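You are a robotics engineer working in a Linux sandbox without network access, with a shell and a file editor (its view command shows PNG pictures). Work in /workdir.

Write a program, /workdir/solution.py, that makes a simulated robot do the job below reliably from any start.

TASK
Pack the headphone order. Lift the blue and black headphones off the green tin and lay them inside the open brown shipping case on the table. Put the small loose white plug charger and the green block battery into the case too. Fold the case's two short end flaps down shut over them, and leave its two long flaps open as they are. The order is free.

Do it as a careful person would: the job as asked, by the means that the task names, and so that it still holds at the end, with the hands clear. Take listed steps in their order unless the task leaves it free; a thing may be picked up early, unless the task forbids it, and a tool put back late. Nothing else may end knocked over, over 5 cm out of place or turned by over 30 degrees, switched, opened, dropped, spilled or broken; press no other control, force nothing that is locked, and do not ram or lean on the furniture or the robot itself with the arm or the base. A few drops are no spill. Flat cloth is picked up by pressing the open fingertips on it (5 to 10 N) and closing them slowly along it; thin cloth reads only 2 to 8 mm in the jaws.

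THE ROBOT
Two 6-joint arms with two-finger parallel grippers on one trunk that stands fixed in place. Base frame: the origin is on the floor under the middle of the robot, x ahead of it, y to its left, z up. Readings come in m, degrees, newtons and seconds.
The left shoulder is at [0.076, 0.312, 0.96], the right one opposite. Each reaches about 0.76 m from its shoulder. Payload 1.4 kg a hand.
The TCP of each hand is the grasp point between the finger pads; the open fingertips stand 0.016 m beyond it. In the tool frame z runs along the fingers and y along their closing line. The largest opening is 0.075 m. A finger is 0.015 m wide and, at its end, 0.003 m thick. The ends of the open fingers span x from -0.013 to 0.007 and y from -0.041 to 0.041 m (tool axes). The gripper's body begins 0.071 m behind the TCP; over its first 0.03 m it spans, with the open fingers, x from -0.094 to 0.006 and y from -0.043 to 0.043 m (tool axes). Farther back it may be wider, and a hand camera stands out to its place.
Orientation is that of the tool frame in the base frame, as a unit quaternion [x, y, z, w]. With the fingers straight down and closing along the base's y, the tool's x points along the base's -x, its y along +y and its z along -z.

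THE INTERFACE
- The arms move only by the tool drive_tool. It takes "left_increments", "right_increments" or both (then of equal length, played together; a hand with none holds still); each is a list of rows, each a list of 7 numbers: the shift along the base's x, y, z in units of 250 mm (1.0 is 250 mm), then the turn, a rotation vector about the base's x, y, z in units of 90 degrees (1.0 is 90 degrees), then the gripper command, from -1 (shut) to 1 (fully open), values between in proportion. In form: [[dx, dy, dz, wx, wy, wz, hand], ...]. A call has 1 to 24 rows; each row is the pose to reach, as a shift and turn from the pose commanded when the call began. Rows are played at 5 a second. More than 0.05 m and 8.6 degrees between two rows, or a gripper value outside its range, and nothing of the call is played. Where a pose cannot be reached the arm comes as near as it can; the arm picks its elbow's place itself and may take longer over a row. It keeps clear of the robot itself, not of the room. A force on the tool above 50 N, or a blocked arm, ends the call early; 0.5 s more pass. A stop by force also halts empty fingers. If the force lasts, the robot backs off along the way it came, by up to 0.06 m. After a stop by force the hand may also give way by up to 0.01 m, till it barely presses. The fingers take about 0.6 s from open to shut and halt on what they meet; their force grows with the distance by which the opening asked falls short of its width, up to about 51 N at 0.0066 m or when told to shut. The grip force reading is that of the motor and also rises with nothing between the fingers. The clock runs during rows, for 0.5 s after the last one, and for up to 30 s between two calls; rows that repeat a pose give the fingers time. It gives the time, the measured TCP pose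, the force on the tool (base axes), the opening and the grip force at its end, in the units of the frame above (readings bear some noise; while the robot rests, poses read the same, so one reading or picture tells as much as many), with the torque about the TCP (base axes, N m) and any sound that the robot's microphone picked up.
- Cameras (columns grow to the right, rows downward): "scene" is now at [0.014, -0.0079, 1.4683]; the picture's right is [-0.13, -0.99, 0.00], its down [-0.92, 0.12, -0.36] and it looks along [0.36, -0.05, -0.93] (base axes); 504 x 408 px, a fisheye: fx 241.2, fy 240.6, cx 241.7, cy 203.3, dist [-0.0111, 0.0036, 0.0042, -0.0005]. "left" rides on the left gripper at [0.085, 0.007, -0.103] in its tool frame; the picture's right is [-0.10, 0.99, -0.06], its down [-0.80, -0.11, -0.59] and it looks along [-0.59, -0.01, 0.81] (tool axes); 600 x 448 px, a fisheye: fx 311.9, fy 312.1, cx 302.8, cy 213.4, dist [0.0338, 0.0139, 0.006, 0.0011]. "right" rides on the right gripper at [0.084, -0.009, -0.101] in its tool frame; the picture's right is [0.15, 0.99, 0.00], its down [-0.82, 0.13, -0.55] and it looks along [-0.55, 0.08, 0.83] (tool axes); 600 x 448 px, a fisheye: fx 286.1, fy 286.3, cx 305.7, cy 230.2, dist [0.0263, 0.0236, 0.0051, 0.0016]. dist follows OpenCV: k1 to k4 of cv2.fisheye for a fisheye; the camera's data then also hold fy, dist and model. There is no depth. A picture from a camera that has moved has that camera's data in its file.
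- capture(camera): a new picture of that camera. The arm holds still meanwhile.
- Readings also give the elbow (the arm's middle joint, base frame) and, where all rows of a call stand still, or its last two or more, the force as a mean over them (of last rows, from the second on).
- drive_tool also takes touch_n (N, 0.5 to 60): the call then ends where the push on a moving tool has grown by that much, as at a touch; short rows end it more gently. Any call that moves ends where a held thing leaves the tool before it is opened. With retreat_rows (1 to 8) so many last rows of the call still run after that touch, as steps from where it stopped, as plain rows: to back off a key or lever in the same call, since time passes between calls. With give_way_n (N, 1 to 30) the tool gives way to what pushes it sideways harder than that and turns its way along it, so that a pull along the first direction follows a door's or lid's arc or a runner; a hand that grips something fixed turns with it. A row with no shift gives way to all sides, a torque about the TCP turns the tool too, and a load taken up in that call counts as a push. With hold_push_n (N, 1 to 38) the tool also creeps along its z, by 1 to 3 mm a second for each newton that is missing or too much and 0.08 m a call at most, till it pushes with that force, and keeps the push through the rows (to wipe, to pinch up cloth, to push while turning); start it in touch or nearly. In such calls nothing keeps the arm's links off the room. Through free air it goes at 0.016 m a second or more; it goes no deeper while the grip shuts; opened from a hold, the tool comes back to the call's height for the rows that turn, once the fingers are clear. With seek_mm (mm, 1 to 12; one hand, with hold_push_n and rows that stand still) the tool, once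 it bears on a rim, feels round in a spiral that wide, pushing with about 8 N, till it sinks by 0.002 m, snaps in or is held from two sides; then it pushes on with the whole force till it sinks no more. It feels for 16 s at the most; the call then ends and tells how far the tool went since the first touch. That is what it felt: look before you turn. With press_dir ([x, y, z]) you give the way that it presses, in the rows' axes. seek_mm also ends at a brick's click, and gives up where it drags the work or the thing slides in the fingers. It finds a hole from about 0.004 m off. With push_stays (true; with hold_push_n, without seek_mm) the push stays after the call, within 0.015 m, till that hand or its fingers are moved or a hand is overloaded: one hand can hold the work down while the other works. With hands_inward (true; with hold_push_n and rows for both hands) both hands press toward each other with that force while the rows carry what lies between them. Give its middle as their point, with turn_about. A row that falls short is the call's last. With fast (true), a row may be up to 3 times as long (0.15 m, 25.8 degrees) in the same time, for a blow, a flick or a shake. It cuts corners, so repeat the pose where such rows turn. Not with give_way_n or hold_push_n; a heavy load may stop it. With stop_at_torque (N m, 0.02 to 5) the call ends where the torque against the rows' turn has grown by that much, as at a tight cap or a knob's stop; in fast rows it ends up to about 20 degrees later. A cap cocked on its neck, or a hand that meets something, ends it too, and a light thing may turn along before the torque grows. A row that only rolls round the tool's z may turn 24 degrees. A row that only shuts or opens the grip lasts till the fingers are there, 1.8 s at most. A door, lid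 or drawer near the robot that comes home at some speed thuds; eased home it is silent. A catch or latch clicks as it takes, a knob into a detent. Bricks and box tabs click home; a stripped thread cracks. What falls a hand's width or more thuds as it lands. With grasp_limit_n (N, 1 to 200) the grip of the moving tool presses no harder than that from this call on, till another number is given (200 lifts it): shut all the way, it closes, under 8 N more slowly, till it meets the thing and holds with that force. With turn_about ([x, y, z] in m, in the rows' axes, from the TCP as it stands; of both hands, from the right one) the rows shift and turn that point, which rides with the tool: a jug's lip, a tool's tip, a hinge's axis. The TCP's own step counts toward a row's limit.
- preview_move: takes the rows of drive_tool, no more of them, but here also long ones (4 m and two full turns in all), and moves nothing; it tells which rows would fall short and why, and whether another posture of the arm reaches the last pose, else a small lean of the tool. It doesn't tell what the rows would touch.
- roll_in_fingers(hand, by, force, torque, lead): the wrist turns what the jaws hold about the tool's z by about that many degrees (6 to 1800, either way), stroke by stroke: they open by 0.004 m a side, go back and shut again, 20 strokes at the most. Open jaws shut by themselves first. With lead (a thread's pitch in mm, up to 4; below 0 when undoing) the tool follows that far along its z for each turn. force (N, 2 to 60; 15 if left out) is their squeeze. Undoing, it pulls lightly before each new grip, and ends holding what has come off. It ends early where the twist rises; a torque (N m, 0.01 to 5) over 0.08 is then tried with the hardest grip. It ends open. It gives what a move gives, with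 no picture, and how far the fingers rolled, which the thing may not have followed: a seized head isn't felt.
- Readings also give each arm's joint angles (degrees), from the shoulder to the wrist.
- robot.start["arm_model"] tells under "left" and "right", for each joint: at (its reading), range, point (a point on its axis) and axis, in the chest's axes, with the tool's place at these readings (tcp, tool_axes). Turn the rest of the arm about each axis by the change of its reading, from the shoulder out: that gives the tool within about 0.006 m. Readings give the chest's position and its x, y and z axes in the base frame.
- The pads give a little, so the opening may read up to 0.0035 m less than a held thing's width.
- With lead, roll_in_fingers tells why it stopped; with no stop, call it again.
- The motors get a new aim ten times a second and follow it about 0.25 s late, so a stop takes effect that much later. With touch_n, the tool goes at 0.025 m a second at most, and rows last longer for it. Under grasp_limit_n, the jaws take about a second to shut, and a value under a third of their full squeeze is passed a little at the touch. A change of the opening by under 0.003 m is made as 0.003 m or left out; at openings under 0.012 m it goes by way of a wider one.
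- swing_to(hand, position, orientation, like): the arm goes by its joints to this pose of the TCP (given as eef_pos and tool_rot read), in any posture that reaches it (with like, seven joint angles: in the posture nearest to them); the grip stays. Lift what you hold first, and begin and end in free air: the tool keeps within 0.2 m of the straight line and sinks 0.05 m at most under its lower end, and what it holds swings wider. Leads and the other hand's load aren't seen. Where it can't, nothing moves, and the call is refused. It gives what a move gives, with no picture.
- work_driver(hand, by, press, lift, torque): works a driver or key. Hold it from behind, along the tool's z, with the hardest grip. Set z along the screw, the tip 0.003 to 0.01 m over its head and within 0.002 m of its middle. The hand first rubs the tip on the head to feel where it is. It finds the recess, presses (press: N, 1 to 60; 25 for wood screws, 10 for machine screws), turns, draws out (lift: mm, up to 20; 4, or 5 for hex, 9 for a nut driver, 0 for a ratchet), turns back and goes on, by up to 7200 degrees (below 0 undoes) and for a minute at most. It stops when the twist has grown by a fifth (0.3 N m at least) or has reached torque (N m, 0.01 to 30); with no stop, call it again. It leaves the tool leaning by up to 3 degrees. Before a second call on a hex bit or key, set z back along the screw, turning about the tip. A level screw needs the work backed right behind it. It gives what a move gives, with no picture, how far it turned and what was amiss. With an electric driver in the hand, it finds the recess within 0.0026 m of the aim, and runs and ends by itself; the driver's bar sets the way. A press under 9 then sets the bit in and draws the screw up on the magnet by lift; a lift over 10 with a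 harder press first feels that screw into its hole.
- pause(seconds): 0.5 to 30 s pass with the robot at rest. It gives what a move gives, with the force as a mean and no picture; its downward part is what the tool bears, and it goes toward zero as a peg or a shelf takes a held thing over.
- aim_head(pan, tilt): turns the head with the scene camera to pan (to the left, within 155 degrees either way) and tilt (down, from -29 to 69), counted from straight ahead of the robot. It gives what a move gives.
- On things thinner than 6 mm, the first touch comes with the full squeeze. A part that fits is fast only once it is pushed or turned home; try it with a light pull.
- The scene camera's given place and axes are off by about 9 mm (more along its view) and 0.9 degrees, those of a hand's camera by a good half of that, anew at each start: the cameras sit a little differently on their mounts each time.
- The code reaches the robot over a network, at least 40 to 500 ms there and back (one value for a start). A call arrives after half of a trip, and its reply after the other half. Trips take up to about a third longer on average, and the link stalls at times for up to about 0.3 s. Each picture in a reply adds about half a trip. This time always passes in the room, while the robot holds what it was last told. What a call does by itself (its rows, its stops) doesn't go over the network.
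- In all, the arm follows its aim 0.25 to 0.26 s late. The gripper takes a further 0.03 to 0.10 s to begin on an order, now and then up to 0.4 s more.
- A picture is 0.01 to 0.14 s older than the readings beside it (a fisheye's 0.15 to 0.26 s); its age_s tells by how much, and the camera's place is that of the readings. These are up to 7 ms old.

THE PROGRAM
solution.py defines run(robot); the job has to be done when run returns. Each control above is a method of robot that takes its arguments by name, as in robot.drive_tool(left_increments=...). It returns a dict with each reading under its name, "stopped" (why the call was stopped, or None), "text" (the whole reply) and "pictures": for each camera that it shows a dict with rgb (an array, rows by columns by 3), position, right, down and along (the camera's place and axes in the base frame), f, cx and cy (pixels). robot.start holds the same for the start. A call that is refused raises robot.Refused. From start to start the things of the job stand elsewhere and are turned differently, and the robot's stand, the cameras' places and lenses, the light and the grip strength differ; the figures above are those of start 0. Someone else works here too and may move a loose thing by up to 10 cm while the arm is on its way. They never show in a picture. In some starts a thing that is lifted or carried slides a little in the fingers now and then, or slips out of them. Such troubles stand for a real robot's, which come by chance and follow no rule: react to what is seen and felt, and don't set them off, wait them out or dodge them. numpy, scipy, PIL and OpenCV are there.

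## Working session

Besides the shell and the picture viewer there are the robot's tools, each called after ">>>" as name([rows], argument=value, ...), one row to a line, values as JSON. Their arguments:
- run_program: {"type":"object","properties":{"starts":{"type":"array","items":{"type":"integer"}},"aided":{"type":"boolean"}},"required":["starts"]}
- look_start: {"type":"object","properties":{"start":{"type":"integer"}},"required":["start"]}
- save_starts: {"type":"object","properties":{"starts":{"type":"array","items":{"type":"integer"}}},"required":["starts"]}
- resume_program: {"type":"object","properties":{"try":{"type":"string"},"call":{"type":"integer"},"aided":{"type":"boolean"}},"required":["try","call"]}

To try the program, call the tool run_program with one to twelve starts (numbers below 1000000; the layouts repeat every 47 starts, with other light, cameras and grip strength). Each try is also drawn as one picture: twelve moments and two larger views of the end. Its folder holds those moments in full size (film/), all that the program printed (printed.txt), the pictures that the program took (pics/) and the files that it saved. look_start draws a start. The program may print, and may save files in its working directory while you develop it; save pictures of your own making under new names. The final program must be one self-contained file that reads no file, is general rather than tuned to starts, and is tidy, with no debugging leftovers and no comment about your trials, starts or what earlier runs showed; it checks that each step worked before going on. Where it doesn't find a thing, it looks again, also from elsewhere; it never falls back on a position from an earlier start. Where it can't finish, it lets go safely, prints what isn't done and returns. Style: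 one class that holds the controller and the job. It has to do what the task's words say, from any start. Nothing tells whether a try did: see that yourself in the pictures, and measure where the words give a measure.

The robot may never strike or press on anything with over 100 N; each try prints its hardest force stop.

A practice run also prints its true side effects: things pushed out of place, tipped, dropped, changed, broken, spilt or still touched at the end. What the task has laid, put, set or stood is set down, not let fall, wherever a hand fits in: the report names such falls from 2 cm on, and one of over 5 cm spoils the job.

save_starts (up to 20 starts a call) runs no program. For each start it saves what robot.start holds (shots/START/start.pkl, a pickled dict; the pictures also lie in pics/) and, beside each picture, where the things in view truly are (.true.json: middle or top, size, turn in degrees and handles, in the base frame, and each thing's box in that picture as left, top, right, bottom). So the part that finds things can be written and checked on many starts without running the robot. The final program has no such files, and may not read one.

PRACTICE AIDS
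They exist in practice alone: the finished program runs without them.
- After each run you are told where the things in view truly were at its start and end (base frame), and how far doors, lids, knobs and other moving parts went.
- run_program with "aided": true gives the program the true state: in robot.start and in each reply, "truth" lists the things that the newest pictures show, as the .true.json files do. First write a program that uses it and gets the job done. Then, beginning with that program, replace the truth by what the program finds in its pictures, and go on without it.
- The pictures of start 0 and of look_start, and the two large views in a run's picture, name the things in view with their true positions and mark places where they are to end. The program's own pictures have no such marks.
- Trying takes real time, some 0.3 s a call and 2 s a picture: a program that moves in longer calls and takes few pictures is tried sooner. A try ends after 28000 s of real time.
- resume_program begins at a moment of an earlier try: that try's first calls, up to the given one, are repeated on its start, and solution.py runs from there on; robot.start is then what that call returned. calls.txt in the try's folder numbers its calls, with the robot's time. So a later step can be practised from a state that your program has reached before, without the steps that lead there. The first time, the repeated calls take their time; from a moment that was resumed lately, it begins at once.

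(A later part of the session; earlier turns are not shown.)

```bash
cd /workdir && cat src/c_case.py
```

```text
# ---------------------------------------------------------------- pictures
FINGER_HULL = np.array([[0.004, 0, 0.016], [0.004, 0.004, 0.016], [0.004, 0.031, -0.048],
                        [0.004, 0.031, -0.062], [0.004, 0, -0.062], [-0.09, 0, -0.055], [-0.09, 0.02, -0.07]])
CORNERS = np.array([[x, y, z] for x in (-1, 1) for y in (-1, 1) for z in (-1, 1)], float)


def ramp(x, low, high):
    return np.clip((x - low) / (high - low), 0, 1)


def sample(image, pixels):
    """Bilinear values of an image at pixels of any shape; 0 outside of it."""
    flat = np.asarray(pixels, np.float32).reshape(-1, 2)
    grid = np.zeros((len(flat) // 1024 + 1, 1024, 2), np.float32)
    grid.reshape(-1, 2)[:len(flat)] = flat
    values = cv2.remap(image, grid, None, cv2.INTER_LINEAR).reshape((-1,) + image.shape[2:])
    return values[:len(flat)].reshape(np.shape(pixels)[:-1] + image.shape[2:])


def fill_hull(mask, pixels, value=1):
    hull = cv2.convexHull(np.round(np.reshape(pixels, (-1, 2)) * 8).astype(np.int32))
    return cv2.fillConvexPoly(mask, hull, value, shift=3)


def disc(radius):
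    return cv2.getStructuringElement(cv2.MORPH_ELLIPSE, (2 * int(radius) + 1,) * 2)


def free_sight(lens, mount=None, opening=FULL_OPENING, margin=8):
    """1 where a picture shows the room: within the lens's circle and beside the hand's own fingers."""
    cols, rows = lens.size
    blocked = np.ones((rows, cols), np.uint8)
    cv2.circle(blocked, tuple(int(c) for c in lens.centre), int((1.1 if mount is None else 1.2) * lens.f[0]), 0, -1)
    if mount is not None:
        finger = FINGER_HULL + [0, opening / 2, 0]
        for part in (finger, finger * [1, -1, 1], CORNERS * [0.05, 0.05, 0.02] + [-0.044, 0, -0.08]):
            fill_hull(blocked, project(mount, (part[:, None] + part) / 2))
    return 1 - cv2.dilate(blocked, disc(margin)).astype(np.float32)


def colour_cast(rgb):
    """Logarithm of the colour of a picture's brightest parts, which are white or grey."""
    pixels = cv2.blur(rgb, (5, 5))[::3, ::3].reshape(-1, 3) + 4.0
    pixels = pixels[pixels.max(1) < 254]
    pixels = pixels[pixels[:, 1] >= np.percentile(pixels[:, 1], 90)]
    return np.median(np.log(pixels / pixels[:, 1:2]), 0)


def develop(view, cast):
    """Adds the white-balanced picture and its colour classes to a view."""
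    view.colour = ((view.rgb + 4.0) / np.exp(cast)).astype(np.float32)
    view.grey = view.colour.mean(2)
    logs = np.log(cv2.GaussianBlur(view.colour, (0, 0), 1.0))
    view.red, view.blue = logs[..., 0] - logs[..., 1], logs[..., 2] - logs[..., 1]
    view.brown = ramp(view.red - view.blue, 0.10, 0.24) * ramp(view.red, 0.01, 0.07) * ramp(view.red, 0.7, 0.5)


def solve(residuals, x, scale, rounds=2):
    """Gauss-Newton steps; residuals(x) gives robustly weighted and plain residuals, in deviations."""
    x = np.array(x, float)
    for _ in range(rounds):
        robust, plain = residuals(x)
        weight = np.r_[1 / np.sqrt(1 + (robust / 0.6) ** 2), np.ones(len(plain))]
        r = np.r_[robust, plain]
        J = np.column_stack([np.concatenate(residuals(x + d)) - r for d in np.diag(scale) * 1e-3]) * 1e3
        J *= weight[:, None]
        x -= scale * np.linalg.solve(J.T @ J + 1e-3 * np.eye(len(x)), J.T @ (r * weight))
    return x


def edge_frames(view, points, directions):
    """Pixels of edge points, with the edge's tangent and normal in the picture."""
    pixels = project(view, points)
    tangent = unit(project(view, points + 0.001 * directions) - pixels)
    return pixels, tangent, tangent[..., ::-1] * [1, -1]


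def profiles(image, pixels, tangent, normal, offsets, width=2.0):
    """Picture values across edges, averaged over a short way along them."""
    line = pixels[:, None] + offsets[:, None] * normal[:, None]
    return sum(sample(image, line + t * width * tangent[:, None]) for t in (-1, -0.5, 0, 0.5, 1)) / 5


def peaks(score, offsets):
    """Place (to a part of a step) and height of each row's highest value."""
    best = score[:, 1:-1].argmax(1) + 1
    a, b, c = (score[np.arange(len(score)), best + k] for k in (-1, 0, 1))
    part = np.clip((a - c) / np.minimum(2 * (a - 2 * b + c), -1e-9), -0.5, 0.5)
    return offsets[best] + part * (offsets[1] - offsets[0]), b


TIP_OUTLINE = np.array([[-0.030, 0.0375, -0.014], [-0.006, 0.0375, 0.016], [0.004, 0.0375, 0.016],
                        [0.004, 0.0405, 0.016], [0.004, 0.0485, -0.012]])
TIP_POINTS = np.array([[0.004, 0.039, 0.016], [0.004, -0.039, 0.016]])


def find_fingertips(mount, pictures):
    """Pixels of the two open fingertips, from the mean of a hand camera's pictures."""
    mean = cv2.GaussianBlur(np.mean([np.log(p.mean(2) + 10) for p in pictures], 0).astype(np.float32), (0, 0), 0.8)
    shifts = np.stack(np.meshgrid(np.arange(-30, 31.0), np.arange(-30, 31.0)), -1).reshape(-1, 1, 2)
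    t = np.linspace(0.05, 0.95, 10)[:, None, None]
    tips = []
    for side, tip in zip((1, -1), TIP_POINTS):
        outline = TIP_OUTLINE * [1, side, 1]
        span = np.diff(outline, axis=0)
        pixels, _, normal = edge_frames(mount, outline[:-1] + t * span, unit(span))
        pixels, normal = pixels.reshape(-1, 2) + shifts, 1.5 * side * normal.reshape(-1, 2)
        score = np.tanh(3 * (sample(mean, pixels + normal) - sample(mean, pixels - normal))).mean(1)
        tips.append(project(mount, tip) + shifts[score.argmax(), 0])
    return np.array(tips)


# ---------------------------------------------------------------- finding the case
def case_edges(case, count=12):
    """Points along the case's edges, and the edges' directions."""
    lines = []
    for f in case.flaps:
        a, b, tip = f.corner * f.side, f.half * f.side, f.hinge + f.length * f.up
        foot, floor = f.wall + 0.5 * CARD * f.out, f.wall + CARD * (1.5 * UP - 0.8 * f.out)
        lines += [(tip - b, tip + b), (f.hinge - b, tip - b), (f.hinge + b, tip + b), (f.hinge - a, f.hinge + a),
                  (f.wall - a, f.hinge - a), (foot - a, foot + a), (floor - a, floor + a)]
    lines = np.array(lines)
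    t = (np.arange(count)[:, None] + 0.7) / (count + 0.4)
    span = lines[:, 1] - lines[:, 0]
    return (lines[:, None, 0] + t * span[:, None]).reshape(-1, 3), np.repeat(unit(span), count, 0)


def visible_edges(view, case, count=12):
    """Edge points in sight; normals of outline points look away from the cardboard."""
    points, directions = case_edges(case, count)
    pixels, tangent, normal = edge_frames(view, points, directions)
    boxes = [(m, axes, np.array(half) - 0.8 * CARD) for m, axes, half in case_boxes(case)]
    index = np.flatnonzero((sample(view.free, pixels) > 0.99) & ~hidden(view.p, points, boxes, 0.0015))
    pixels, tangent, normal = pixels[index], tangent[index], normal[index]
    solid = case_boxes(case)[4:] + [(case.foot + UP * case.size[2] / 2, case.axes, case.size / 2 + CARD)]
    scale = view.lens.f[0] / norm(points[index] - view.p)
    aside = normal * 0.007 * scale[:, None]
    ahead, behind = hidden(view.p, view.p + 2 * rays(view, np.array([pixels + aside, pixels - aside])), solid)
    normal[ahead & ~behind] *= -1
    return index, pixels, tangent, normal, ahead != behind, scale


def match_case(view, case, reach):
    """Finds each visible edge point of the case in the picture, within reach pixels of the model."""
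    index, pixels, tangent, normal, outline, scale = visible_edges(view, case)
    offsets = np.arange(-reach - 4, reach + 5.0)
    colour, brown, free = (profiles(image, pixels, tangent, normal, offsets)
                           for image in (view.colour, view.brown, view.free))
    slope = norm(np.gradient(colour, axis=1))
    contrast = slope / (ndimage.maximum_filter1d(norm(colour), 9, 1) + 20)
    leaving = ndimage.correlate1d(brown, np.array([1, 1, 1, 0, 0, 0, -1, -1, -1]) / 3, 1)
    kind = np.where(outline[:, None], ramp(leaving, 0.1, 0.5), ramp(ndimage.uniform_filter1d(brown, 9, 1), 0.4, 0.7))
    if reach > 12:
        kind *= outline[:, None]
    score = kind * np.sqrt(contrast) * (ndimage.minimum_filter1d(free, 7, 1) > 0.99)
    score *= np.exp(-0.5 * (offsets / (reach + 1)) ** 2)
    shift, height = peaks(score[:, 3:-3], offsets[3:-3])
    shift -= outline * 0.65 * CARD * scale
    found = height > 0.09
    close = found & (np.abs(shift) < 2.0)
    return Rec(index=index[found], normal=normal[found], pixels=(pixels + shift[:, None] * normal)[found],
               seen=index, close=close, outline=outline)


def edge_misfit(view, points, match):
    return ((project(view, points[match.index]) - match.pixels) * match.normal).sum(1)


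def shifted(view, d):
    """The view with its camera moved by d[:3] and turned by d[3:]."""
    return Rec(**{**vars(view), "p": view.p + d[:3], "R": turn(d[3:]) @ view.R})


def agreement(match):
    """Share of the case's visible edge points that the picture shows where the model has them."""
    return match.close.sum() / (len(match.close) + 10)


def carton_misfit(v):
    """How far a case is from a usual carton, whose flaps are half as long as it is wide."""
    return np.array([(v[5] / v[4] - 0.8) / 0.04, (v[6] / v[4] - 0.37) / 0.03, (v[7] / v[5] - 0.5) / 0.015])


def fit_case(views, case, freedom, reaches):
    """The case that suits the views best, each of its numbers within about its freedom of the given one."""
    start, freedom = case.v, np.asarray(freedom) + 1e-6
    for reach in reaches:
        matches = [match_case(view, case, reach) for view in views]

        def residuals(v):
            points = case_edges(make_case(v))[0]
            edges = np.concatenate([edge_misfit(view, points, m) for view, m in zip(views, matches)])
            return edges / (reach / 2), np.r_[(v - start) / freedom, carton_misfit(v)]

        case = make_case(solve(residuals, case.v, freedom, 1))
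    return case, np.mean([agreement(match_case(view, case, 3)) for view in views])


def search_case(view, known=None):
    """Finds the case in a head picture. Without a known case, its distance is only a guess."""
    table = 0.76 if known is None else known.table
    xs, ys = np.meshgrid(np.arange(0.1, 1.15, 0.005), np.arange(-0.9, 0.9, 0.005))
    level = np.dstack([xs, ys, np.full_like(xs, table + 0.13)])
    brown = (sample(view.brown * view.free, project(view, level)) > 0.5).astype(np.uint8)
    labels, count = ndimage.label(cv2.morphologyEx(brown, cv2.MORPH_OPEN, disc(5)))
    areas = np.bincount(labels.ravel())[1:] * 0.005 ** 2
    best = (None, 0.0)
    for label in np.argsort(-areas)[:3]:
        if areas[label] < 0.03 or best[1] > 0.8:
            break
        middle = level[labels == label + 1].mean(0)
        size = 0.79 * np.sqrt(areas[label]) * np.array([1, 0.8, 0.37, 0.4]) if known is None else known.v[4:8]
        freedom = np.r_[0.1, 0.1, 0, 0.5, np.full(4, 0.05 if known is None else 0), 0.4, 0.1, 0.4, 0.1]
        angles = np.radians([35, 45, 35, 45]) if known is None else known.v[8:]
        yaws = np.radians(np.arange(0, 180, 15)) if known is None else known.yaw + np.radians([-30, -10, 10, 30])
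        for yaw in yaws:
            guess = make_case(np.r_[middle[:2], table, yaw, size, angles])
            best = max(best, fit_case([view], guess, freedom, (20, 20, 14, 14, 8, 8, 5, 5, 3)), key=lambda b: b[1])
    return best


def case_at_height(case, eye, table):
    """The case on a table of another height that looks the same from the eye."""
    factor = (eye[2] - table) / (eye[2] - case.table)
    return make_case(np.r_[eye + factor * (case.foot - eye), case.yaw, factor * case.v[4:8], case.v[8:]])


def place_by_case(view, case, shift, angle):
    """The view with its camera put where the case's edges say, within about a shift and an angle."""
    points, freedom, d = case_edges(case)[0], np.repeat([shift, angle], 3), np.zeros(6)
    for reach in (40, 40, 25, 15, 8, 8, 4, 3) if angle > 0.03 else (14, 8, 4, 3):
        match = match_case(shifted(view, d), case, reach)
        d = solve(lambda x: (edge_misfit(shifted(view, x), points, match) / (reach / 2), x / freedom), d, freedom)
    return shifted(view, d)


# ---------------------------------------------------------------- calibration
# A hand's numbers: six joint offsets, a shift of its base, a shift and a turn of its camera's mount.
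ARM_FREEDOM = np.r_[np.radians([0.6, 0.6, 0.6, 2, 2, 2]), np.repeat([0.008, 0.004, 0.006], 3)]
HEAD_FREEDOM = np.array([0.005, 0.005, 0.009, 0.009, 0.009, 0.009])
VIEW_FREEDOM = np.repeat([0.0015, 0.004], 3)
WORKING_POSTURE = np.radians([0, 20, 90, 60, 0, 0])


def place_view(view, calibration):
    """Sets where a view's camera truly was, from what was read and from the calibration."""
    x = calibration[view.camera]
    if view.camera == "scene":
        p, R = view.read.p + view.read.R @ x[:3], view.read.R @ turn(x[3:])
    else:
        tcp, tool, _ = forward(TURRET[view.camera] + x[6:9], view.q + x[:6])
        p, R = tcp + tool @ (view.read.p + x[9:12]), tool @ turn(x[12:]) @ view.read.R
    view.p, view.R = p + view.slack[:3], turn(view.slack[3:]) @ R
    return view


def past_boxes(view, boxes, margin=3):
    """1 where a view's picture is free of the boxes and of the hand."""
    covered = np.zeros(view.free.shape, np.uint8)
    for middle, axes, half in boxes:
        half, long_axis = np.asarray(half), np.eye(3)[np.argmax(half)]
        for part in np.linspace(-0.8, 0.8, 5):
            corners = middle + ((CORNERS * (1 - 0.8 * long_axis) + part * long_axis) * half) @ axes.T
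            points = ((corners[:, None] + corners) / 2).reshape(-1, 3)
            points = points[unit(points - view.p) @ view.R[:, 2] > 0.1]
            if len(points):
                fill_hull(covered, project(view, points))
    return view.free * (1 - cv2.dilate(covered, disc(margin)))


def level_grid(middle, reach, height, step):
    xs, ys = np.meshgrid(*(np.arange(c - reach, c + reach, step) for c in middle[:2]))
    return np.dstack([xs, ys, np.full_like(xs, height)])


def table_print(view, case):
    """The table's printed pattern as seen from straight above, and where the view shows it."""
    grid = level_grid(case.foot, 0.7, case.table, 0.002)
    pixels = project(view, grid)
    seen = (sample(past_boxes(view, case_boxes(case), 6) * (1 - view.brown), pixels) > 0.9)
    seen &= unit(view.p - grid)[..., 2] > 0.4
    image = np.log(sample(view.grey, pixels) + 30)
    image = cv2.GaussianBlur(image, (0, 0), 1.2) - cv2.GaussianBlur(image, (0, 0), 7)
    return Rec(grid=grid, image=image, seen=cv2.erode(seen.astype(np.uint8), disc(12)))


def match_print(a, b, print_a, print_b):
    """Directions, in each camera's axes, to the marks on the table that two views share."""
    corners = cv2.goodFeaturesToTrack(print_a.image, 80, 0.03, 12, mask=print_a.seen & print_b.seen, blockSize=9)
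    pairs, half, reach = [], 11, 12
    for col, row in ([] if corners is None else corners.reshape(-1, 2).astype(int).tolist()):
        patch = cv2.getRectSubPix(print_a.image, (2 * half + 1,) * 2, (col, row))
        field = cv2.getRectSubPix(print_b.image, (2 * (half + reach) + 1,) * 2, (col, row))
        score = cv2.matchTemplate(field, patch, cv2.TM_CCOEFF_NORMED)
        r, c = np.unravel_index(score.argmax(), score.shape)
        if score[r, c] > 0.85 and patch.std() > 0.04 and 0 < min(r, c) and max(r, c) < 2 * reach:
            shift, _ = peaks(np.array([score[r], score[:, c]]), np.arange(-reach, reach + 1.0) * 0.002)
            pairs.append([print_a.grid[row, col], print_b.grid[row, col] + np.r_[shift, 0]])
    pairs = np.reshape(pairs, (-1, 2, 3))
    return unit(pairs[:, 0] - a.p) @ a.R, unit(pairs[:, 1] - b.p) @ b.R


def print_misfit(a, b, ray_a, ray_b, table):
    """How far apart two views put the marks that they share, about in pixels."""
    ends = []
    for view, ray in ((a, ray_a @ a.R.T), (b, ray_b @ b.R.T)):
        ends.append(view.p + ray * ((table - view.p[2]) / ray[:, 2:]))
    spread = norm(ends[0] - a.p) ** 2 / (a.p[2] - table) + norm(ends[1] - b.p) ** 2 / (b.p[2] - table)
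    return ((ends[0] - ends[1])[:, :2] * (2 * a.lens.f[0] / spread)[:, None]).ravel()


def adjust(views, links, tips, case, calibration):
    """Fits the case, the table's height and the errors of arms and cameras to all views at once."""
    cameras = ("scene",) + HANDS
    start = np.concatenate([case.v] + [calibration[c] for c in cameras] + [view.slack for view in views])
    freedom = np.concatenate([np.full(12, 0.1), HEAD_FREEDOM, ARM_FREEDOM, ARM_FREEDOM] + [VIEW_FREEDOM] * len(views))

    def unpack(x):
        errors = dict(zip(cameras, np.split(x[12:48], [6, 21])))
        for view, slack in zip(views, x[48:].reshape(-1, 6)):
            view.slack = slack
            place_view(view, errors)
        return make_case(x[:12]), errors

    def residuals(x):
        model, errors = unpack(x)
        points = case_edges(model)[0]
        robust = [edge_misfit(view, points, view.match) / 1.5 for view in views]
        robust += [print_misfit(*link, model.table) / 2.0 for link in links]
        plain = [x[12:] / freedom[12:], carton_misfit(x)]
        for hand, (mount, pixels) in tips.items():
            e = errors[hand]
            plain.append((project(shifted(mount, e[9:]), TIP_POINTS) - pixels).ravel() / 1.5)
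            tcp = forward(TURRET[hand], WORKING_POSTURE + np.outer([0, 1], e[:6]))[0]
            plain.append((tcp[1] + e[6:9] - tcp[0]) / 0.006)
        return np.concatenate(robust), np.concatenate(plain)

    return unpack(solve(residuals, start, freedom, 3))


def with_flap(case, index, angle):
    v = case.v.copy()
    v[8 + index] = angle
    return make_case(v)


def within(case, points, margin=0.0):
    """Whether points lie over the case's floor, by a margin."""
    return (np.abs((points - case.foot) @ case.axes)[..., :2] < case.size[:2] / 2 - margin).all(-1)


def sheet_depth(eye, ray, box):
    """How far along each ray a thin box is met; infinite where it is missed."""
    middle, axes, half = box
    origin, direction, thin = (eye - middle) @ axes, ray @ axes, np.argmin(half)
    depth = -origin[thin] / (direction[:, thin] + 1e-12)
    return np.where((np.abs(origin + depth[:, None] * direction) <= half).all(1) & (depth > 0), depth, np.inf)


def flap_misfits(view, case, index, angles):
    """For each angle of a flap, how badly the picture parts into evenly shaded brown faces and background."""
    flaps = [with_flap(case, index, angle).flaps[index] for angle in angles]
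    sweep = np.array([f.hinge + 1.2 * (side * f.half * f.side + part * f.length * f.up)
                      for f in flaps for side in (-1, 0, 1) for part in (-0.3, 1)])
    region = fill_hull(np.zeros(view.free.shape, np.uint8), project(view, sweep)) * view.free
    rows, cols = np.nonzero(region)
    chosen = np.random.default_rng(0).permutation(len(rows))[:8000]
    rows, cols = rows[chosen], cols[chosen]
    ray, brown, shade = rays(view, np.c_[cols, rows]), view.brown[rows, cols], np.log(view.grey[rows, cols])
    floor = case.foot, case.axes, np.r_[case.size[:2] / 2, CARD]
    depths = np.array([np.full(len(ray), 9.0)] + [sheet_depth(view.p, ray, b) for b in case_boxes(case, index) + [floor]])
    terms, misfits = np.c_[cols / 100, rows / 100, np.ones(len(ray))], []
    for flap in flaps:
        on_flap = sheet_depth(view.p, ray, flap_box(flap)) < depths.min(0)
        faces = np.where(on_flap, len(depths), depths.argmin(0))
        misfit = brown[faces == 0].sum() + (1 - brown[on_flap]).sum()
        for face in range(1, len(depths) + 1):
            A, b, weight = terms[faces == face], shade[faces == face], brown[faces == face]
            plane = np.linalg.solve((A.T * weight) @ A + np.diag([2.0, 2.0, 1e-6]), (A.T * weight) @ b)
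            misfit += weight @ np.minimum(np.abs(A @ plane - b) / 0.25, 1)
        misfits.append(misfit)
    return np.array(misfits)


def scan_flaps(views, case, lowest=-90):
    """The case with each short flap at the angle, from the lowest in degrees on, that suits the views best."""
    angles = np.radians(np.arange(lowest - 3, 66, 3))
    for index in (0, 2):
        misfits = sum(flap_misfits(view, case, index, angles) for view in views)
        case = with_flap(case, index, peaks(-misfits[None], angles)[0][0])
    return case
```

```bash
cd /workdir && cat src/d_shapes.py src/e_plan.py src/f_flap.py
```

```text
# ---------------------------------------------------------------- the things to be packed
# Headphones of size 1 lying on a level: x points to the band, z is the height over the level.
CUP, CUP_HALF, CUP_TOE = np.array([-0.046, 0.0585, 0.034]), np.array([0.037, 0.015, 0.0335]), 0.05
BAND = np.array([[-0.008, 0.069, 0.028], [0.014, 0.069, 0.024], [0.036, 0.062, 0.021],
                 [0.055, 0.048, 0.018], [0.069, 0.027, 0.015], [0.075, 0.0, 0.014]])
TIN_HALF = np.array([0.066, 0.066, 0.0252])
MIRROR = np.array([1, -1, 1])
PRONGS = 0.019


def make_headphones(v):
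    """Headphones from (x, y, level, yaw, size), with their boxes, balls and places to grip."""
    foot, yaw, size, axes = np.array(v[:3]), v[3], v[4], yaw_matrix(v[3])
    thing = Rec(name="headphones", v=np.array(v), middle=foot + UP * 0.03 * size, radius=0.09 * size,
                boxes=[], grips=[])
    ring = heading(np.arange(8) * np.pi / 4)[:, [0, 2, 1]] * (CUP_HALF - CUP_HALF[1])
    half = np.vstack([np.c_[CUP + ring, np.full(8, CUP_HALF[1])], np.c_[BAND, np.linspace(0.008, 0.013, 6)]])
    balls = np.vstack([half, half[:-1] * [1, -1, 1, 1]]) * size
    thing.balls = np.c_[foot + balls[:, :3] @ axes.T, balls[:, 3]]
    for side in (1, -1):
        cup, band = (foot + size * (part * [1, side, 1]) @ axes.T for part in (CUP, BAND[[0, 2, 4]]))
        thing.boxes.append((cup, yaw_matrix(yaw + side * CUP_TOE), size * CUP_HALF * [0.92, 1, 0.95]))
        for a, b in zip(band, band[1:]):
            along = yaw_matrix(np.arctan2(b[1] - a[1], b[0] - a[0]))
            thing.boxes.append(((a + b) / 2, along, (norm(b - a) / 2, 0.005, 0.012)))
        thing.grips.append(Rec(point=cup + size * (0.004 * axes[:, 0] + 0.002 * UP), width=0.031 * size,
                               across=yaw + side * CUP_TOE + np.pi / 2, slide=0.010, rise=0.010))
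    thing.boxes.append((foot + size * axes @ BAND[-1], axes, size * np.array([0.007, 0.027, 0.014])))
    return thing


def make_block(name, v):
    """The charger's body or the battery from (x, y, level, yaw, length, width, height)."""
    axes, half = yaw_matrix(v[3]), np.array(v[4:7]) / 2
    middle = np.array(v[:3]) + UP * half[2]
    outer = half + [PRONGS * (name == "charger"), 0, 0]
    balls = middle + np.vstack([CORNERS * (half - 0.004), np.outer([1, -1], [outer[0] - 0.004, 0, 0])]) @ axes.T
    point = np.array(v[:3]) + UP * max(0.021, 1.2 * half[2])
    grips = [Rec(point=point, width=v[4 + k], across=v[3] + k * np.pi / 2, slide=0.2 * half[1 - k], rise=0.005)
             for k in (0, 1) if outer[k] < 0.023]
    return Rec(name=name, v=np.array(v), middle=middle, radius=norm(half), body=(middle, axes, half),
               boxes=[(middle, axes, outer)], balls=np.c_[balls, np.full(10, 0.004)], grips=grips)


def make_thing(name, v):
    return make_headphones(v) if name == "headphones" else make_block(name, v)


def tin_box(headphones):
    half = TIN_HALF * headphones.v[4]
    return headphones.v[:3] - UP * half[2], yaw_matrix(headphones.v[3]), half


# ---------------------------------------------------------------- planning grips and places
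FLOOR = 0.005
HOPELESS = 100.0


def tool_down(across, tilt):
    """Axes of a tool that closes along a heading and points down, but for a tilt about that line."""
    y, level = heading(across + 0 * tilt), heading(across + np.pi / 2 + 0 * tilt)
    z = np.sin(tilt)[..., None] * level - np.cos(tilt)[..., None] * UP
    return np.stack([np.cross(y, z), y, z], -1)


def tool_toward(base, points, u):
    """Tool axes from a pitch, yaw and roll in the upright plane through the arm's base and each point."""
    bearing = np.arctan2(points[..., 1] - base[1], points[..., 0] - base[0]) + 0 * u[..., 0]
    return forward(base, np.concatenate([bearing[..., None], 0 * u[..., :2], u], -1))[1]


def crowding(gap, wanted):
    """A cost that is 0 from the wanted gap on, 1 at a little under half of it and 10 at no gap."""
    short = np.maximum(1 - gap / wanted, 0)
    return 10 * np.minimum(short ** 4, short)


def pose_arm(base, p, R, opening):
    """Joints for tool poses and their cost in reach; for those nearly in reach also the arm's balls."""
    q, room = inverse(base, p, R)
    cost = np.where(room < 0, 8 - 40 * room, 0.4 * np.exp(-np.abs(room) / 0.08))
    near = room > -0.4
    cost[~near] += HOPELESS
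    middles, radii = arm_balls(base, q[near], opening)
    middles += (p[near] - forward(base, q[near])[0])[:, None]
    return q, cost, near, middles, radii


def posture_cost(base, p, R, opening, boxes, grounds):
    """Joints for tool poses, and a cost for reach, for crowding the boxes and for touching the grounds."""
    q, cost, near, middles, radii = pose_arm(base, p, R, opening)
    over = box_distance(middles, grounds) - radii
    cost[near] += (crowding((box_distance(middles, boxes) - radii).min(-1), 0.028)
                   + crowding(over[:, :FINGERS].min(-1) + 0.003, 0.012) + crowding(over[:, FINGERS:].min(-1), 0.02))
    return q, cost


def varied_best(u, cost, low, high, count):
    """Indices of the best samples, no two of them alike."""
    order = np.argsort(cost)
    cells = np.floor((u[order] - low) / (high - low) * 9) @ 20.0 ** np.arange(u.shape[1])
    return order[np.sort(np.unique(cells, return_index=True)[1])[:count]]


def evolve(cost_of, u, low, high, rounds=8, count=600):
    """The best of a set of samples after some rounds of varying the better ones."""
    rng, cost = np.random.default_rng(1), cost_of(u)
    for k in range(rounds):
        if k > 1 and cost.min() > HOPELESS:
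            break
        keep = varied_best(u, cost, low, high, 6 * (rounds - k))
        noise = rng.normal(0, 0.15 * 0.75 ** k, (count, len(low))) * (rng.random((count, len(low))) < 0.5)
        varied = np.clip(u[rng.choice(keep, count)] + noise * (high - low), low, high)
        u, cost = np.vstack([u[keep], varied]), np.r_[cost[keep], cost_of(varied)]
    return u[cost.argmin()], cost.min()


def plan_transfer(base, thing, grip, across, case, boxes, grounds, kept_free):
    """The best pose to take a thing by a grip together with the best pose to lay it in the case.

    A sample holds the tool's tilt, lean and swivel at the thing, its slide and rise on the thing,
    the thing's place in the case, its turn, and its slant there about x and y.
    """
    wide, narrow = min(grip.width + 0.044, FULL_OPENING), grip.width + 0.016
    along = heading(across + np.pi / 2)
    stiff = {"charger": 1.0, "battery": 2.0, "headphones": 6.0}[thing.name]
    high = np.r_[1.3, 0.45, 0.6, grip.slide, grip.rise, case.size[:2] / 2 - 0.8 * thing.radius, 4.0, 0.8, 0.8]
    high[[1, 2, 8, 9]] /= stiff ** 0.4

    def taking(u):
        true = tool_down(across, u[:, 0])
        p = grip.point + u[:, 3:4] * along + u[:, 4:5] * UP
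        R = turn(u[:, 2:3] * UP) @ turn(u[:, 1:2] * along) @ true
        q, cost = posture_cost(base, p, R, wide, boxes, grounds + thing.boxes)
        return q, p, true, cost + (u[:, :5] / high[:5]) ** 2 @ [0.3, 1.2, 1.2, 0.4, 0.4]

    def laying(u, p, true):
        Q = turn(np.c_[u[:, 8:], 0 * u[:, 7]]) @ turn(u[:, 7:8] * UP)
        load = (thing.balls[:, :3] - p[:, None]) @ np.swapaxes(Q, 1, 2)
        middle = (Q @ (thing.middle - p)[..., None])[..., 0]
        tcp = case.foot + u[:, 5:7] @ case.axes.T[:2] - middle
        tcp[:, 2] = case.table + FLOOR - (load[..., 2] - thing.balls[:, 3]).min(1)
        q, cost = posture_cost(base, tcp, Q @ true, narrow, boxes, [table_box(case.table + FLOOR - 0.002)])
        near = cost < HOPELESS
        gap = (box_distance(tcp[near, None] + load[near], boxes + kept_free) - thing.balls[:, 3]).min(1)
        cost[near] += crowding(gap, 0.028)
        settling = tcp[:, 2] + middle[:, 2] - case.table - FLOOR - (thing.middle[2] - thing.v[2])
        cost += (settling / 0.012) ** 2 + 0.4 * stiff * np.tanh(norm(u[:, 8:]) / 0.4) ** 2
        return q, tcp + middle, cost

    def total(u):
        _, p, true, cost = taking(u)
        return cost + laying(u, p, true)[2]

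    rng = np.random.default_rng(0)
    u = rng.uniform(-1, 1, (5000, 10)) * high
    u[:, [1, 2, 8, 9]] *= rng.random((len(u), 1)) ** 0.5
    cost = taking(u[:1500])[3]
    if cost.min() > 40:
        return Rec(cost=np.inf, taken=np.inf)
    u[:, :5] = u[rng.choice(np.argsort(cost)[:max((cost < cost.min() + 3).sum(), 20)], len(u)), :5]
    best, cost = evolve(total, u, -high, high)
    take, p, true, taken = taking(best[None])
    lay, middle, _ = laying(best[None], p, true)
    laid = np.r_[middle[0, :2], case.table + FLOOR, thing.v[3] + best[7], thing.v[4:]]
    return Rec(cost=cost, taken=taken[0], u=best, take=take[0], lay=lay[0], wide=wide, narrow=narrow, width=grip.width,
               load=np.c_[(thing.balls[:, :3] - p[0]) @ true[0], thing.balls[:, 3]], laid=make_thing(thing.name, laid))


# ---------------------------------------------------------------- planning the folding of a flap
SHUT = -np.pi / 2


def pushing(base, flap, u, boxes):
    """Postures in which the shut fingers bear on a flap's outside, and their costs.

    A sample holds the fingertip's place along and away from the hinge, the tool's pitch, yaw and roll.
    """
    outside = np.cross(flap.side, flap.up)
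    tip = flap.hinge + u[:, :1] * flap.side + u[:, 1:2] * flap.up
    R = tool_toward(base, tip, u[:, 2:])
    finger = hand_balls(0.0)[:FINGERS]
    local = (tip[:, None] - flap.hinge + (finger[:, :3] - FINGERTIP) @ np.swapaxes(R, 1, 2)) @ flap_box(flap)[1]
    beside = np.hypot(np.maximum(np.abs(local[..., 0]) - flap.half, 0), np.maximum(local[..., 1] - flap.length, 0))
    thick = np.sqrt(np.maximum(finger[:, 3] ** 2 - beside ** 2, 0))
    lift = np.where(beside < finger[:, 3] + 0.003, thick + CARD - local[..., 2], 0).max(1)
    q, cost, near, middles, radii = pose_arm(base, tip + lift[:, None] * outside - R @ FINGERTIP, R, 0.0)
    inset = np.minimum(flap.half - np.abs(u[:, 0]), flap.length - np.hypot(u[:, 1], lift))
    cost += crowding(inset, 0.032) + crowding(u[:, 1] - 0.01, 0.07) + (lift / 0.04) ** 2
    rest = box_distance(middles[:, FINGERS:], [flap_box(flap)]) - radii[FINGERS:]
    cost[near] += crowding((box_distance(middles, boxes) - radii).min(1), 0.03) + crowding(rest.min(1), 0.03)
    return q, cost


def push_limits(flap):
    return np.array([[-flap.half, 0.03, 1.5, -1.3, -2.0], [flap.half, flap.length, 3.7, 1.3, 2.0]])


def first_push(base, case, index, boxes):
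    """The best sample for setting the fingers just outside of a flap, and its cost."""
    flap = with_flap(case, index, case.flaps[index].angle + 0.15).flaps[index]
    low, high = push_limits(flap)
    u = np.random.default_rng(0).uniform(low, high, (5000, 5))
    return evolve(lambda x: pushing(base, flap, x, boxes)[1], u, low, high)


def plan_stroke(base, case, index, boxes):
    """Postures that push a flap from just outside of where it stands toward shut, and their costs."""
    rng, flap = np.random.default_rng(0), case.flaps[index]
    angles = np.linspace(flap.angle + 0.15, SHUT, int((flap.angle + 0.15 - SHUT) / 0.14) + 2)
    low, high = push_limits(flap)
    u = first_push(base, case, index, boxes)[0][None]
    ways, costs, total = np.zeros((1, 0, 6)), np.zeros((1, 0)), np.zeros(1)
    for angle in angles:
        q, cost = pushing(base, with_flap(case, index, angle).flaps[index], u, boxes)
        keep = varied_best(u, total + cost, low, high, 40)
        parent = np.r_[keep, rng.choice(keep, 1000)]
        noise = rng.normal(0, 0.04, (len(parent), 5)) * (rng.random((len(parent), 5)) < 0.6)
        noise[:len(keep)] = 0
        ways, costs = np.concatenate([ways, q[:, None]], 1)[parent], np.c_[costs, cost][parent]
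        u, total = u[parent] + noise * (high - low), (total + cost)[parent] + 2 * norm(noise)
    return Rec(way=ways[0], costs=costs[0], angles=angles)


def towing(base, cases, index, u, boxes):
    """Postures that hold a short flap while the case goes through some places, and their worst cost.

    A sample holds the grip's place along and away from the hinge, the tool's turn in the flap's
    plane, which way round the hand is, and the flap's last angle.
    """
    postures, worst = [], 0
    for part, case in zip(np.linspace(0, 1, len(cases)), cases):
        flap = case.flaps[index]
        swing = turn(part * (u[:, 4:] - flap.angle) * flap.side)
        y = np.where(u[:, 3:4] < 0, -1, 1) * np.cross(flap.side, flap.up)
        z = np.sin(u[:, 2:3]) * flap.side - np.cos(u[:, 2:3]) * flap.up
        p = flap.hinge + (swing @ (u[:, :1] * flap.side + u[:, 1:2] * flap.up)[..., None])[..., 0]
        q, cost, near, middles, radii = pose_arm(base, p, swing @ np.stack([np.cross(y, z), y, z], -1), TOW_OPENING)
        rest = box_distance(flap.hinge + (middles[:, FINGERS:] - flap.hinge) @ swing[near], [flap_box(flap)])
        cost[near] += crowding((box_distance(middles, boxes + case_boxes(case, index)) - radii).min(1), 0.03)
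        cost[near] += crowding((rest - radii[FINGERS:]).min(1), 0.03)
        postures.append(q)
        worst = np.maximum(worst, cost)
    inset = np.minimum(flap.half - np.abs(u[:, 0]), flap.length - u[:, 1])
    effort = 0.3 * (u[:, 4] - flap.angle) ** 2 + 0.3 * (u[:, 0] / flap.half) ** 2
    return np.stack(postures, 1), worst + crowding(inset, 0.045) + effort


TOW_OPENING = 0.045


def case_track(case, goal, count):
    """The case at even steps on its way to a goal (x, y, table height, yaw)."""
    return [make_case(np.r_[v, case.v[4:]]) for v in np.linspace(case.v[:4], goal, count)]


def plan_tow(base, case, index, goal, boxes):
    flap = case.flaps[index]
    low, high = np.array([[-flap.half, 0.03, -1.9, -1, -0.2], [flap.half, flap.length, 1.9, 1, 0.9]])
    u = np.random.default_rng(0).uniform(low, high, (3000, 5))
    best, cost = evolve(lambda x: towing(base, case_track(case, goal, 3), index, x, boxes)[1], u, low, high, 5)
    return Rec(way=towing(base, case_track(case, goal, 12), index, best[None], boxes)[0][0], cost=cost, angle=best[4], u=best)


# ---------------------------------------------------------------- ways out of tight places
WITHDRAW_SHIFTS = np.array([[x, y, z] for x in (-12, -4, 0, 4, 12) for y in (-12, -4, 0, 4, 12) for z in (3, 12)]) / 1e3
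WITHDRAW_TURNS = np.vstack([np.zeros(3), np.eye(3), -np.eye(3), CORNERS[::2] * [1, 1, 0]]) * 0.05


def withdraw(base, q, opening, boxes, load=None, height=0.0):
    """Postures from a tight place out into free air, with all of the hand and its load above a height."""
    shifts = np.repeat(WITHDRAW_SHIFTS, len(WITHDRAW_TURNS), 0)
    turns = np.tile(WITHDRAW_TURNS, (len(WITHDRAW_SHIFTS), 1))
    effort = 0.25 * norm(shifts[:, :2]) - 0.3 * shifts[:, 2] + 0.015 * norm(turns)
    way, gaps = [q], [clearance(base, q, opening, boxes, load)]
    for _ in range(30):
        p, R, _ = forward(base, way[-1])
        q, room = inverse(base, p + shifts, turn(turns) @ R)
        usable = np.flatnonzero(room >= min(room.max(), 0))
        middles, radii = arm_balls(base, q[usable], opening, load)
        gap = box_distance(middles, boxes) - radii
        pressure = 0.008 * np.log(np.exp(-gap / 0.008).sum(1) + np.exp(-5))
        best = np.argmin(pressure + effort[usable])
        way.append(q[usable[best]])
        gaps.append(gap[best].min())
        if gaps[-1] > 0.04 and (middles[best, :, 2] - radii).min() > height:
            break
    return np.array(way), np.array(gaps)
```

```bash
cd /workdir && cat src/g_table.py src/h_find.py
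```

```text
# ---------------------------------------------------------------- finding the table
def turned_grid(middle, yaw, ahead, left):
    """Level points at all pairs of offsets from a middle, ahead along a heading and to its left."""
    return middle + ahead[:, None, None] * heading(yaw) + left[None, :, None] * heading(yaw + np.pi / 2)


def find_table(views, case):
    """The bright table top under the case: its heading and its front right corner."""
    step = 0.005
    ahead, left = np.arange(-0.42, 0.85, step), np.arange(-0.65, 0.9, step)
    layers = [np.dstack([np.log(v.grey), past_boxes(v, case_boxes(case) + TRUNK[:1], 2)]) for v in views]

    def outline(yaw):
        grid, edges = turned_grid(case.foot, yaw, ahead, left), 0
        for view, layer in zip(views, layers):
            light, seen = cv2.split(sample(layer, project(view, grid)))
            light = cv2.blur(cv2.morphologyEx(light, cv2.MORPH_CLOSE, disc(4)), (3, 3))
            edges += np.tanh(np.array(np.gradient(light)) / 0.08) * cv2.erode(np.uint8(seen > 0.9), disc(2))
        front = edges[0, :, ::-1].cumsum(1)[:, ::-1]
        score = front + edges[1, ::-1].cumsum(0)[::-1] - front[ahead > 0.45].min(0)
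        score = score[ahead < -0.08][:, left < -0.1]
        row, col = np.unravel_index(score.argmax(), score.shape)
        return Rec(score=score[row, col] * step, yaw=yaw, axes=yaw_matrix(yaw), corner=grid[row, col])

    rough = max(map(outline, np.radians(np.arange(-58, 59, 2))), key=lambda table: table.score)
    return max(map(outline, rough.yaw + np.radians([-0.7, 0, 0.7])), key=lambda table: table.score)


def over_table(table, points):
    """How far points lie within the table's front and right edges."""
    return ((points - table.corner) @ table.axes)[..., :2].min(-1)


def keep_out(table):
    """Boxes round the rack beside the table and round the tall things at the table's back."""
    return [(table.corner + table.axes @ [0.92, -0.60, 0], table.axes, (0.5, 0.5, 1.5)),
            (table.corner + table.axes @ [1.16, 0.5, 0], table.axes, (0.5, 1.5, 0.5))]


# ---------------------------------------------------------------- finding the things
# Length, width and height of a block of size 1 on each of its faces, the usual one first.
BLOCKS = {"battery": np.array([[0.0255, 0.0165, 0.043], [0.043, 0.0255, 0.0165], [0.043, 0.0165, 0.0255]]),
          "charger": np.array([[0.043, 0.034, 0.0235], [0.043, 0.0235, 0.034], [0.034, 0.0235, 0.043]])}
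BLUE, BLACK, GREEN, PALE = range(4)


def in_sight(view, case, height):
    """1 where a picture shows a level, unhidden by the hand or the case."""
    cols, rows = view.lens.size
    pixels = np.dstack(np.meshgrid(np.arange(1.5, cols, 4), np.arange(1.5, rows, 4)))
    covered = hidden(view.p, on_level(view, pixels, height), case_boxes(case) + TRUNK[:1])
    return view.free * cv2.resize(1 - cv2.dilate(covered.astype(np.float32), disc(1)), (int(cols), int(rows)))


def colour_classes(view):
    """How blue, black, green and pale each pixel is."""
    light = cv2.GaussianBlur(view.grey, (0, 0), 1.0)
    light /= np.percentile(light[view.free > 0], 80)
    blue = ramp(view.blue, 0.15, 0.3) * ramp(view.blue - view.red, 0.25, 0.45)
    green = ramp(view.red, -0.05, -0.15) * ramp(view.blue, -0.04, -0.11)
    black = ramp(light, 0.45, 0.3) * ramp(view.red, -0.25, -0.12) * (1 - blue)
    pale = ramp(light, 0.5, 0.8) * ramp(np.abs(view.red - view.blue), 0.3, 0.2) * (1 - green)
    return np.dstack([blue, black, green, pale])


def headphone_patches():
    """Points on the headphones, their outward areas and their colours."""
    patches, toe = [], yaw_matrix(CUP_TOE)
    for angle in np.arange(14) * np.pi / 7:
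        ring = np.array([np.cos(angle), 0, np.sin(angle)])
        for side, colour in ((1, BLUE), (-1, BLACK)):
            axis = np.array([0, side, 0])
            for radius, offset, facing, area in ((1, 0.2, 0, 9e-5), (0.97, 0.6, 0.3, 9e-5),
                                                 (0.85, 0.9, 1.1, 11e-5), (0.5, 1, np.pi / 2, 14e-5)):
                patches.append((CUP + toe @ (CUP_HALF * (radius * ring + offset * axis)),
                                area * toe @ (np.cos(facing) * ring + np.sin(facing) * axis), colour))
    for k, (a, b) in enumerate(zip(BAND, BAND[1:])):
        outward, (thick, high) = np.cross(UP, unit(b - a)), (0.005, 0.016) if k < 2 else (0.011, 0.026)
        for part in (1 / 6, 1 / 2, 5 / 6):
            for way, offset, width in ((UP, high * UP, thick), *((s * outward, s * thick * outward + z * high * UP, high / 2)
                                                                for s in (1, -1) for z in (0.5, -0.5))):
                patches.append((a + part * (b - a) + offset / 2, way * width * norm(b - a) / 3,
                                BLUE if k + part < 2.7 else BLACK))
    points, areas, colours = map(np.array, zip(*patches))
    return np.vstack([points, points * MIRROR]), np.vstack([areas, areas * MIRROR]), np.r_[colours, colours]


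def block_patches(size, colour):
    face = np.array([[1, y, z] for y in np.linspace(-0.8, 0.8, 5) for z in np.linspace(-0.8, 0.8, 5)])
    points = np.vstack([np.roll(sign * face, k, 1) for k in range(3) for sign in (1, -1)][:5])
    return (points + UP) * size / 2, np.trunc(points) * size.prod() / size / len(face), np.full(len(points), colour)


def placed(u, points):
    """Points of a shape turned and sized by each sample (x, y, level, yaw, size), not yet shifted."""
    return (points @ np.swapaxes(turn(u[:, 3:4] * UP), 1, 2) * u[:, 4, None, None]).astype(np.float32)


def cover(views, layers, patches, u):
    """For each sample of a shape's pose, its area that has the right colour and its area in sight, in all views."""
    points, areas = placed(u, patches[0]) + u[:, None, :3], placed(u, patches[1]) * u[:, 4, None, None]
    right = seen = 0
    for view, (classes, sight) in zip(views, layers):
        ray, pixels = view.p - points, project(view, points)
        weight = np.maximum(np.einsum("ijk,ijk->ij", areas, ray), 0) * sample(sight, pixels)
        weight *= (norm(view.p - u[:, :3]) ** -3 * view.lens.f[0] ** 2)[:, None]
        right += (weight * sample(classes, pixels)[:, np.arange(points.shape[1]), patches[2]]).sum(1)
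        seen += weight.sum(1)
    return right, seen


def pose_limits(place, reach, levels, yaw=0.0, swing=np.pi):
    return (np.r_[place[:2] - reach, levels[0], yaw - swing, 0.9], np.r_[place[:2] + reach, levels[1], yaw + swing, 1.27])


def fit_patches(views, layers, patches, low, high):
    """The pose of a coloured shape that suits the views best, and the share of it that has the right colour."""
    def misfit(u):
        right, seen = cover(views, layers, patches, u)
        return 0.5 * seen - right

    best = evolve(misfit, np.random.default_rng(0).uniform(low, high, (1500, 5)), low, high, 8, 200)[0]
    right, seen = cover(views, layers, patches, best[None])
    return best, right[0] / (seen[0] + 20)


def fit_headphones(views, case, place, reach):
    layers = [(colour_classes(view), in_sight(view, case, place[2])) for view in views]
    limits = pose_limits(place, reach, case.table + np.array([-0.005, 0.075]))
    u, quality = fit_patches(views, layers, headphone_patches(), *limits)
    return Rec(**vars(make_headphones(u)), quality=quality)


def fit_by_colour(name, size, views, case, place, reach):
    """A block by its colour, which must not go on round it."""
    level = case.table + FLOOR * within(case, place)
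    layers = [(colour_classes(view), in_sight(view, case, level + size[2] / 2)) for view in views]
    patches = block_patches(size, GREEN if name == "battery" else PALE)
    u, quality = fit_patches(views, layers, patches, *pose_limits(place, reach, level + np.array([-0.003, 0.003])))
    right, seen = cover(views, layers, patches, np.array([u, u * [1, 1, 1, 1, 1.8] - [0, 0, 0.4 * size[2], 0, 0]]))
    quality -= 0.7 * (right[1] - right[0]) / (seen[1] - seen[0] + 20)
    return Rec(**vars(make_block(name, np.r_[u[:4], u[4] * size])), quality=quality)
```

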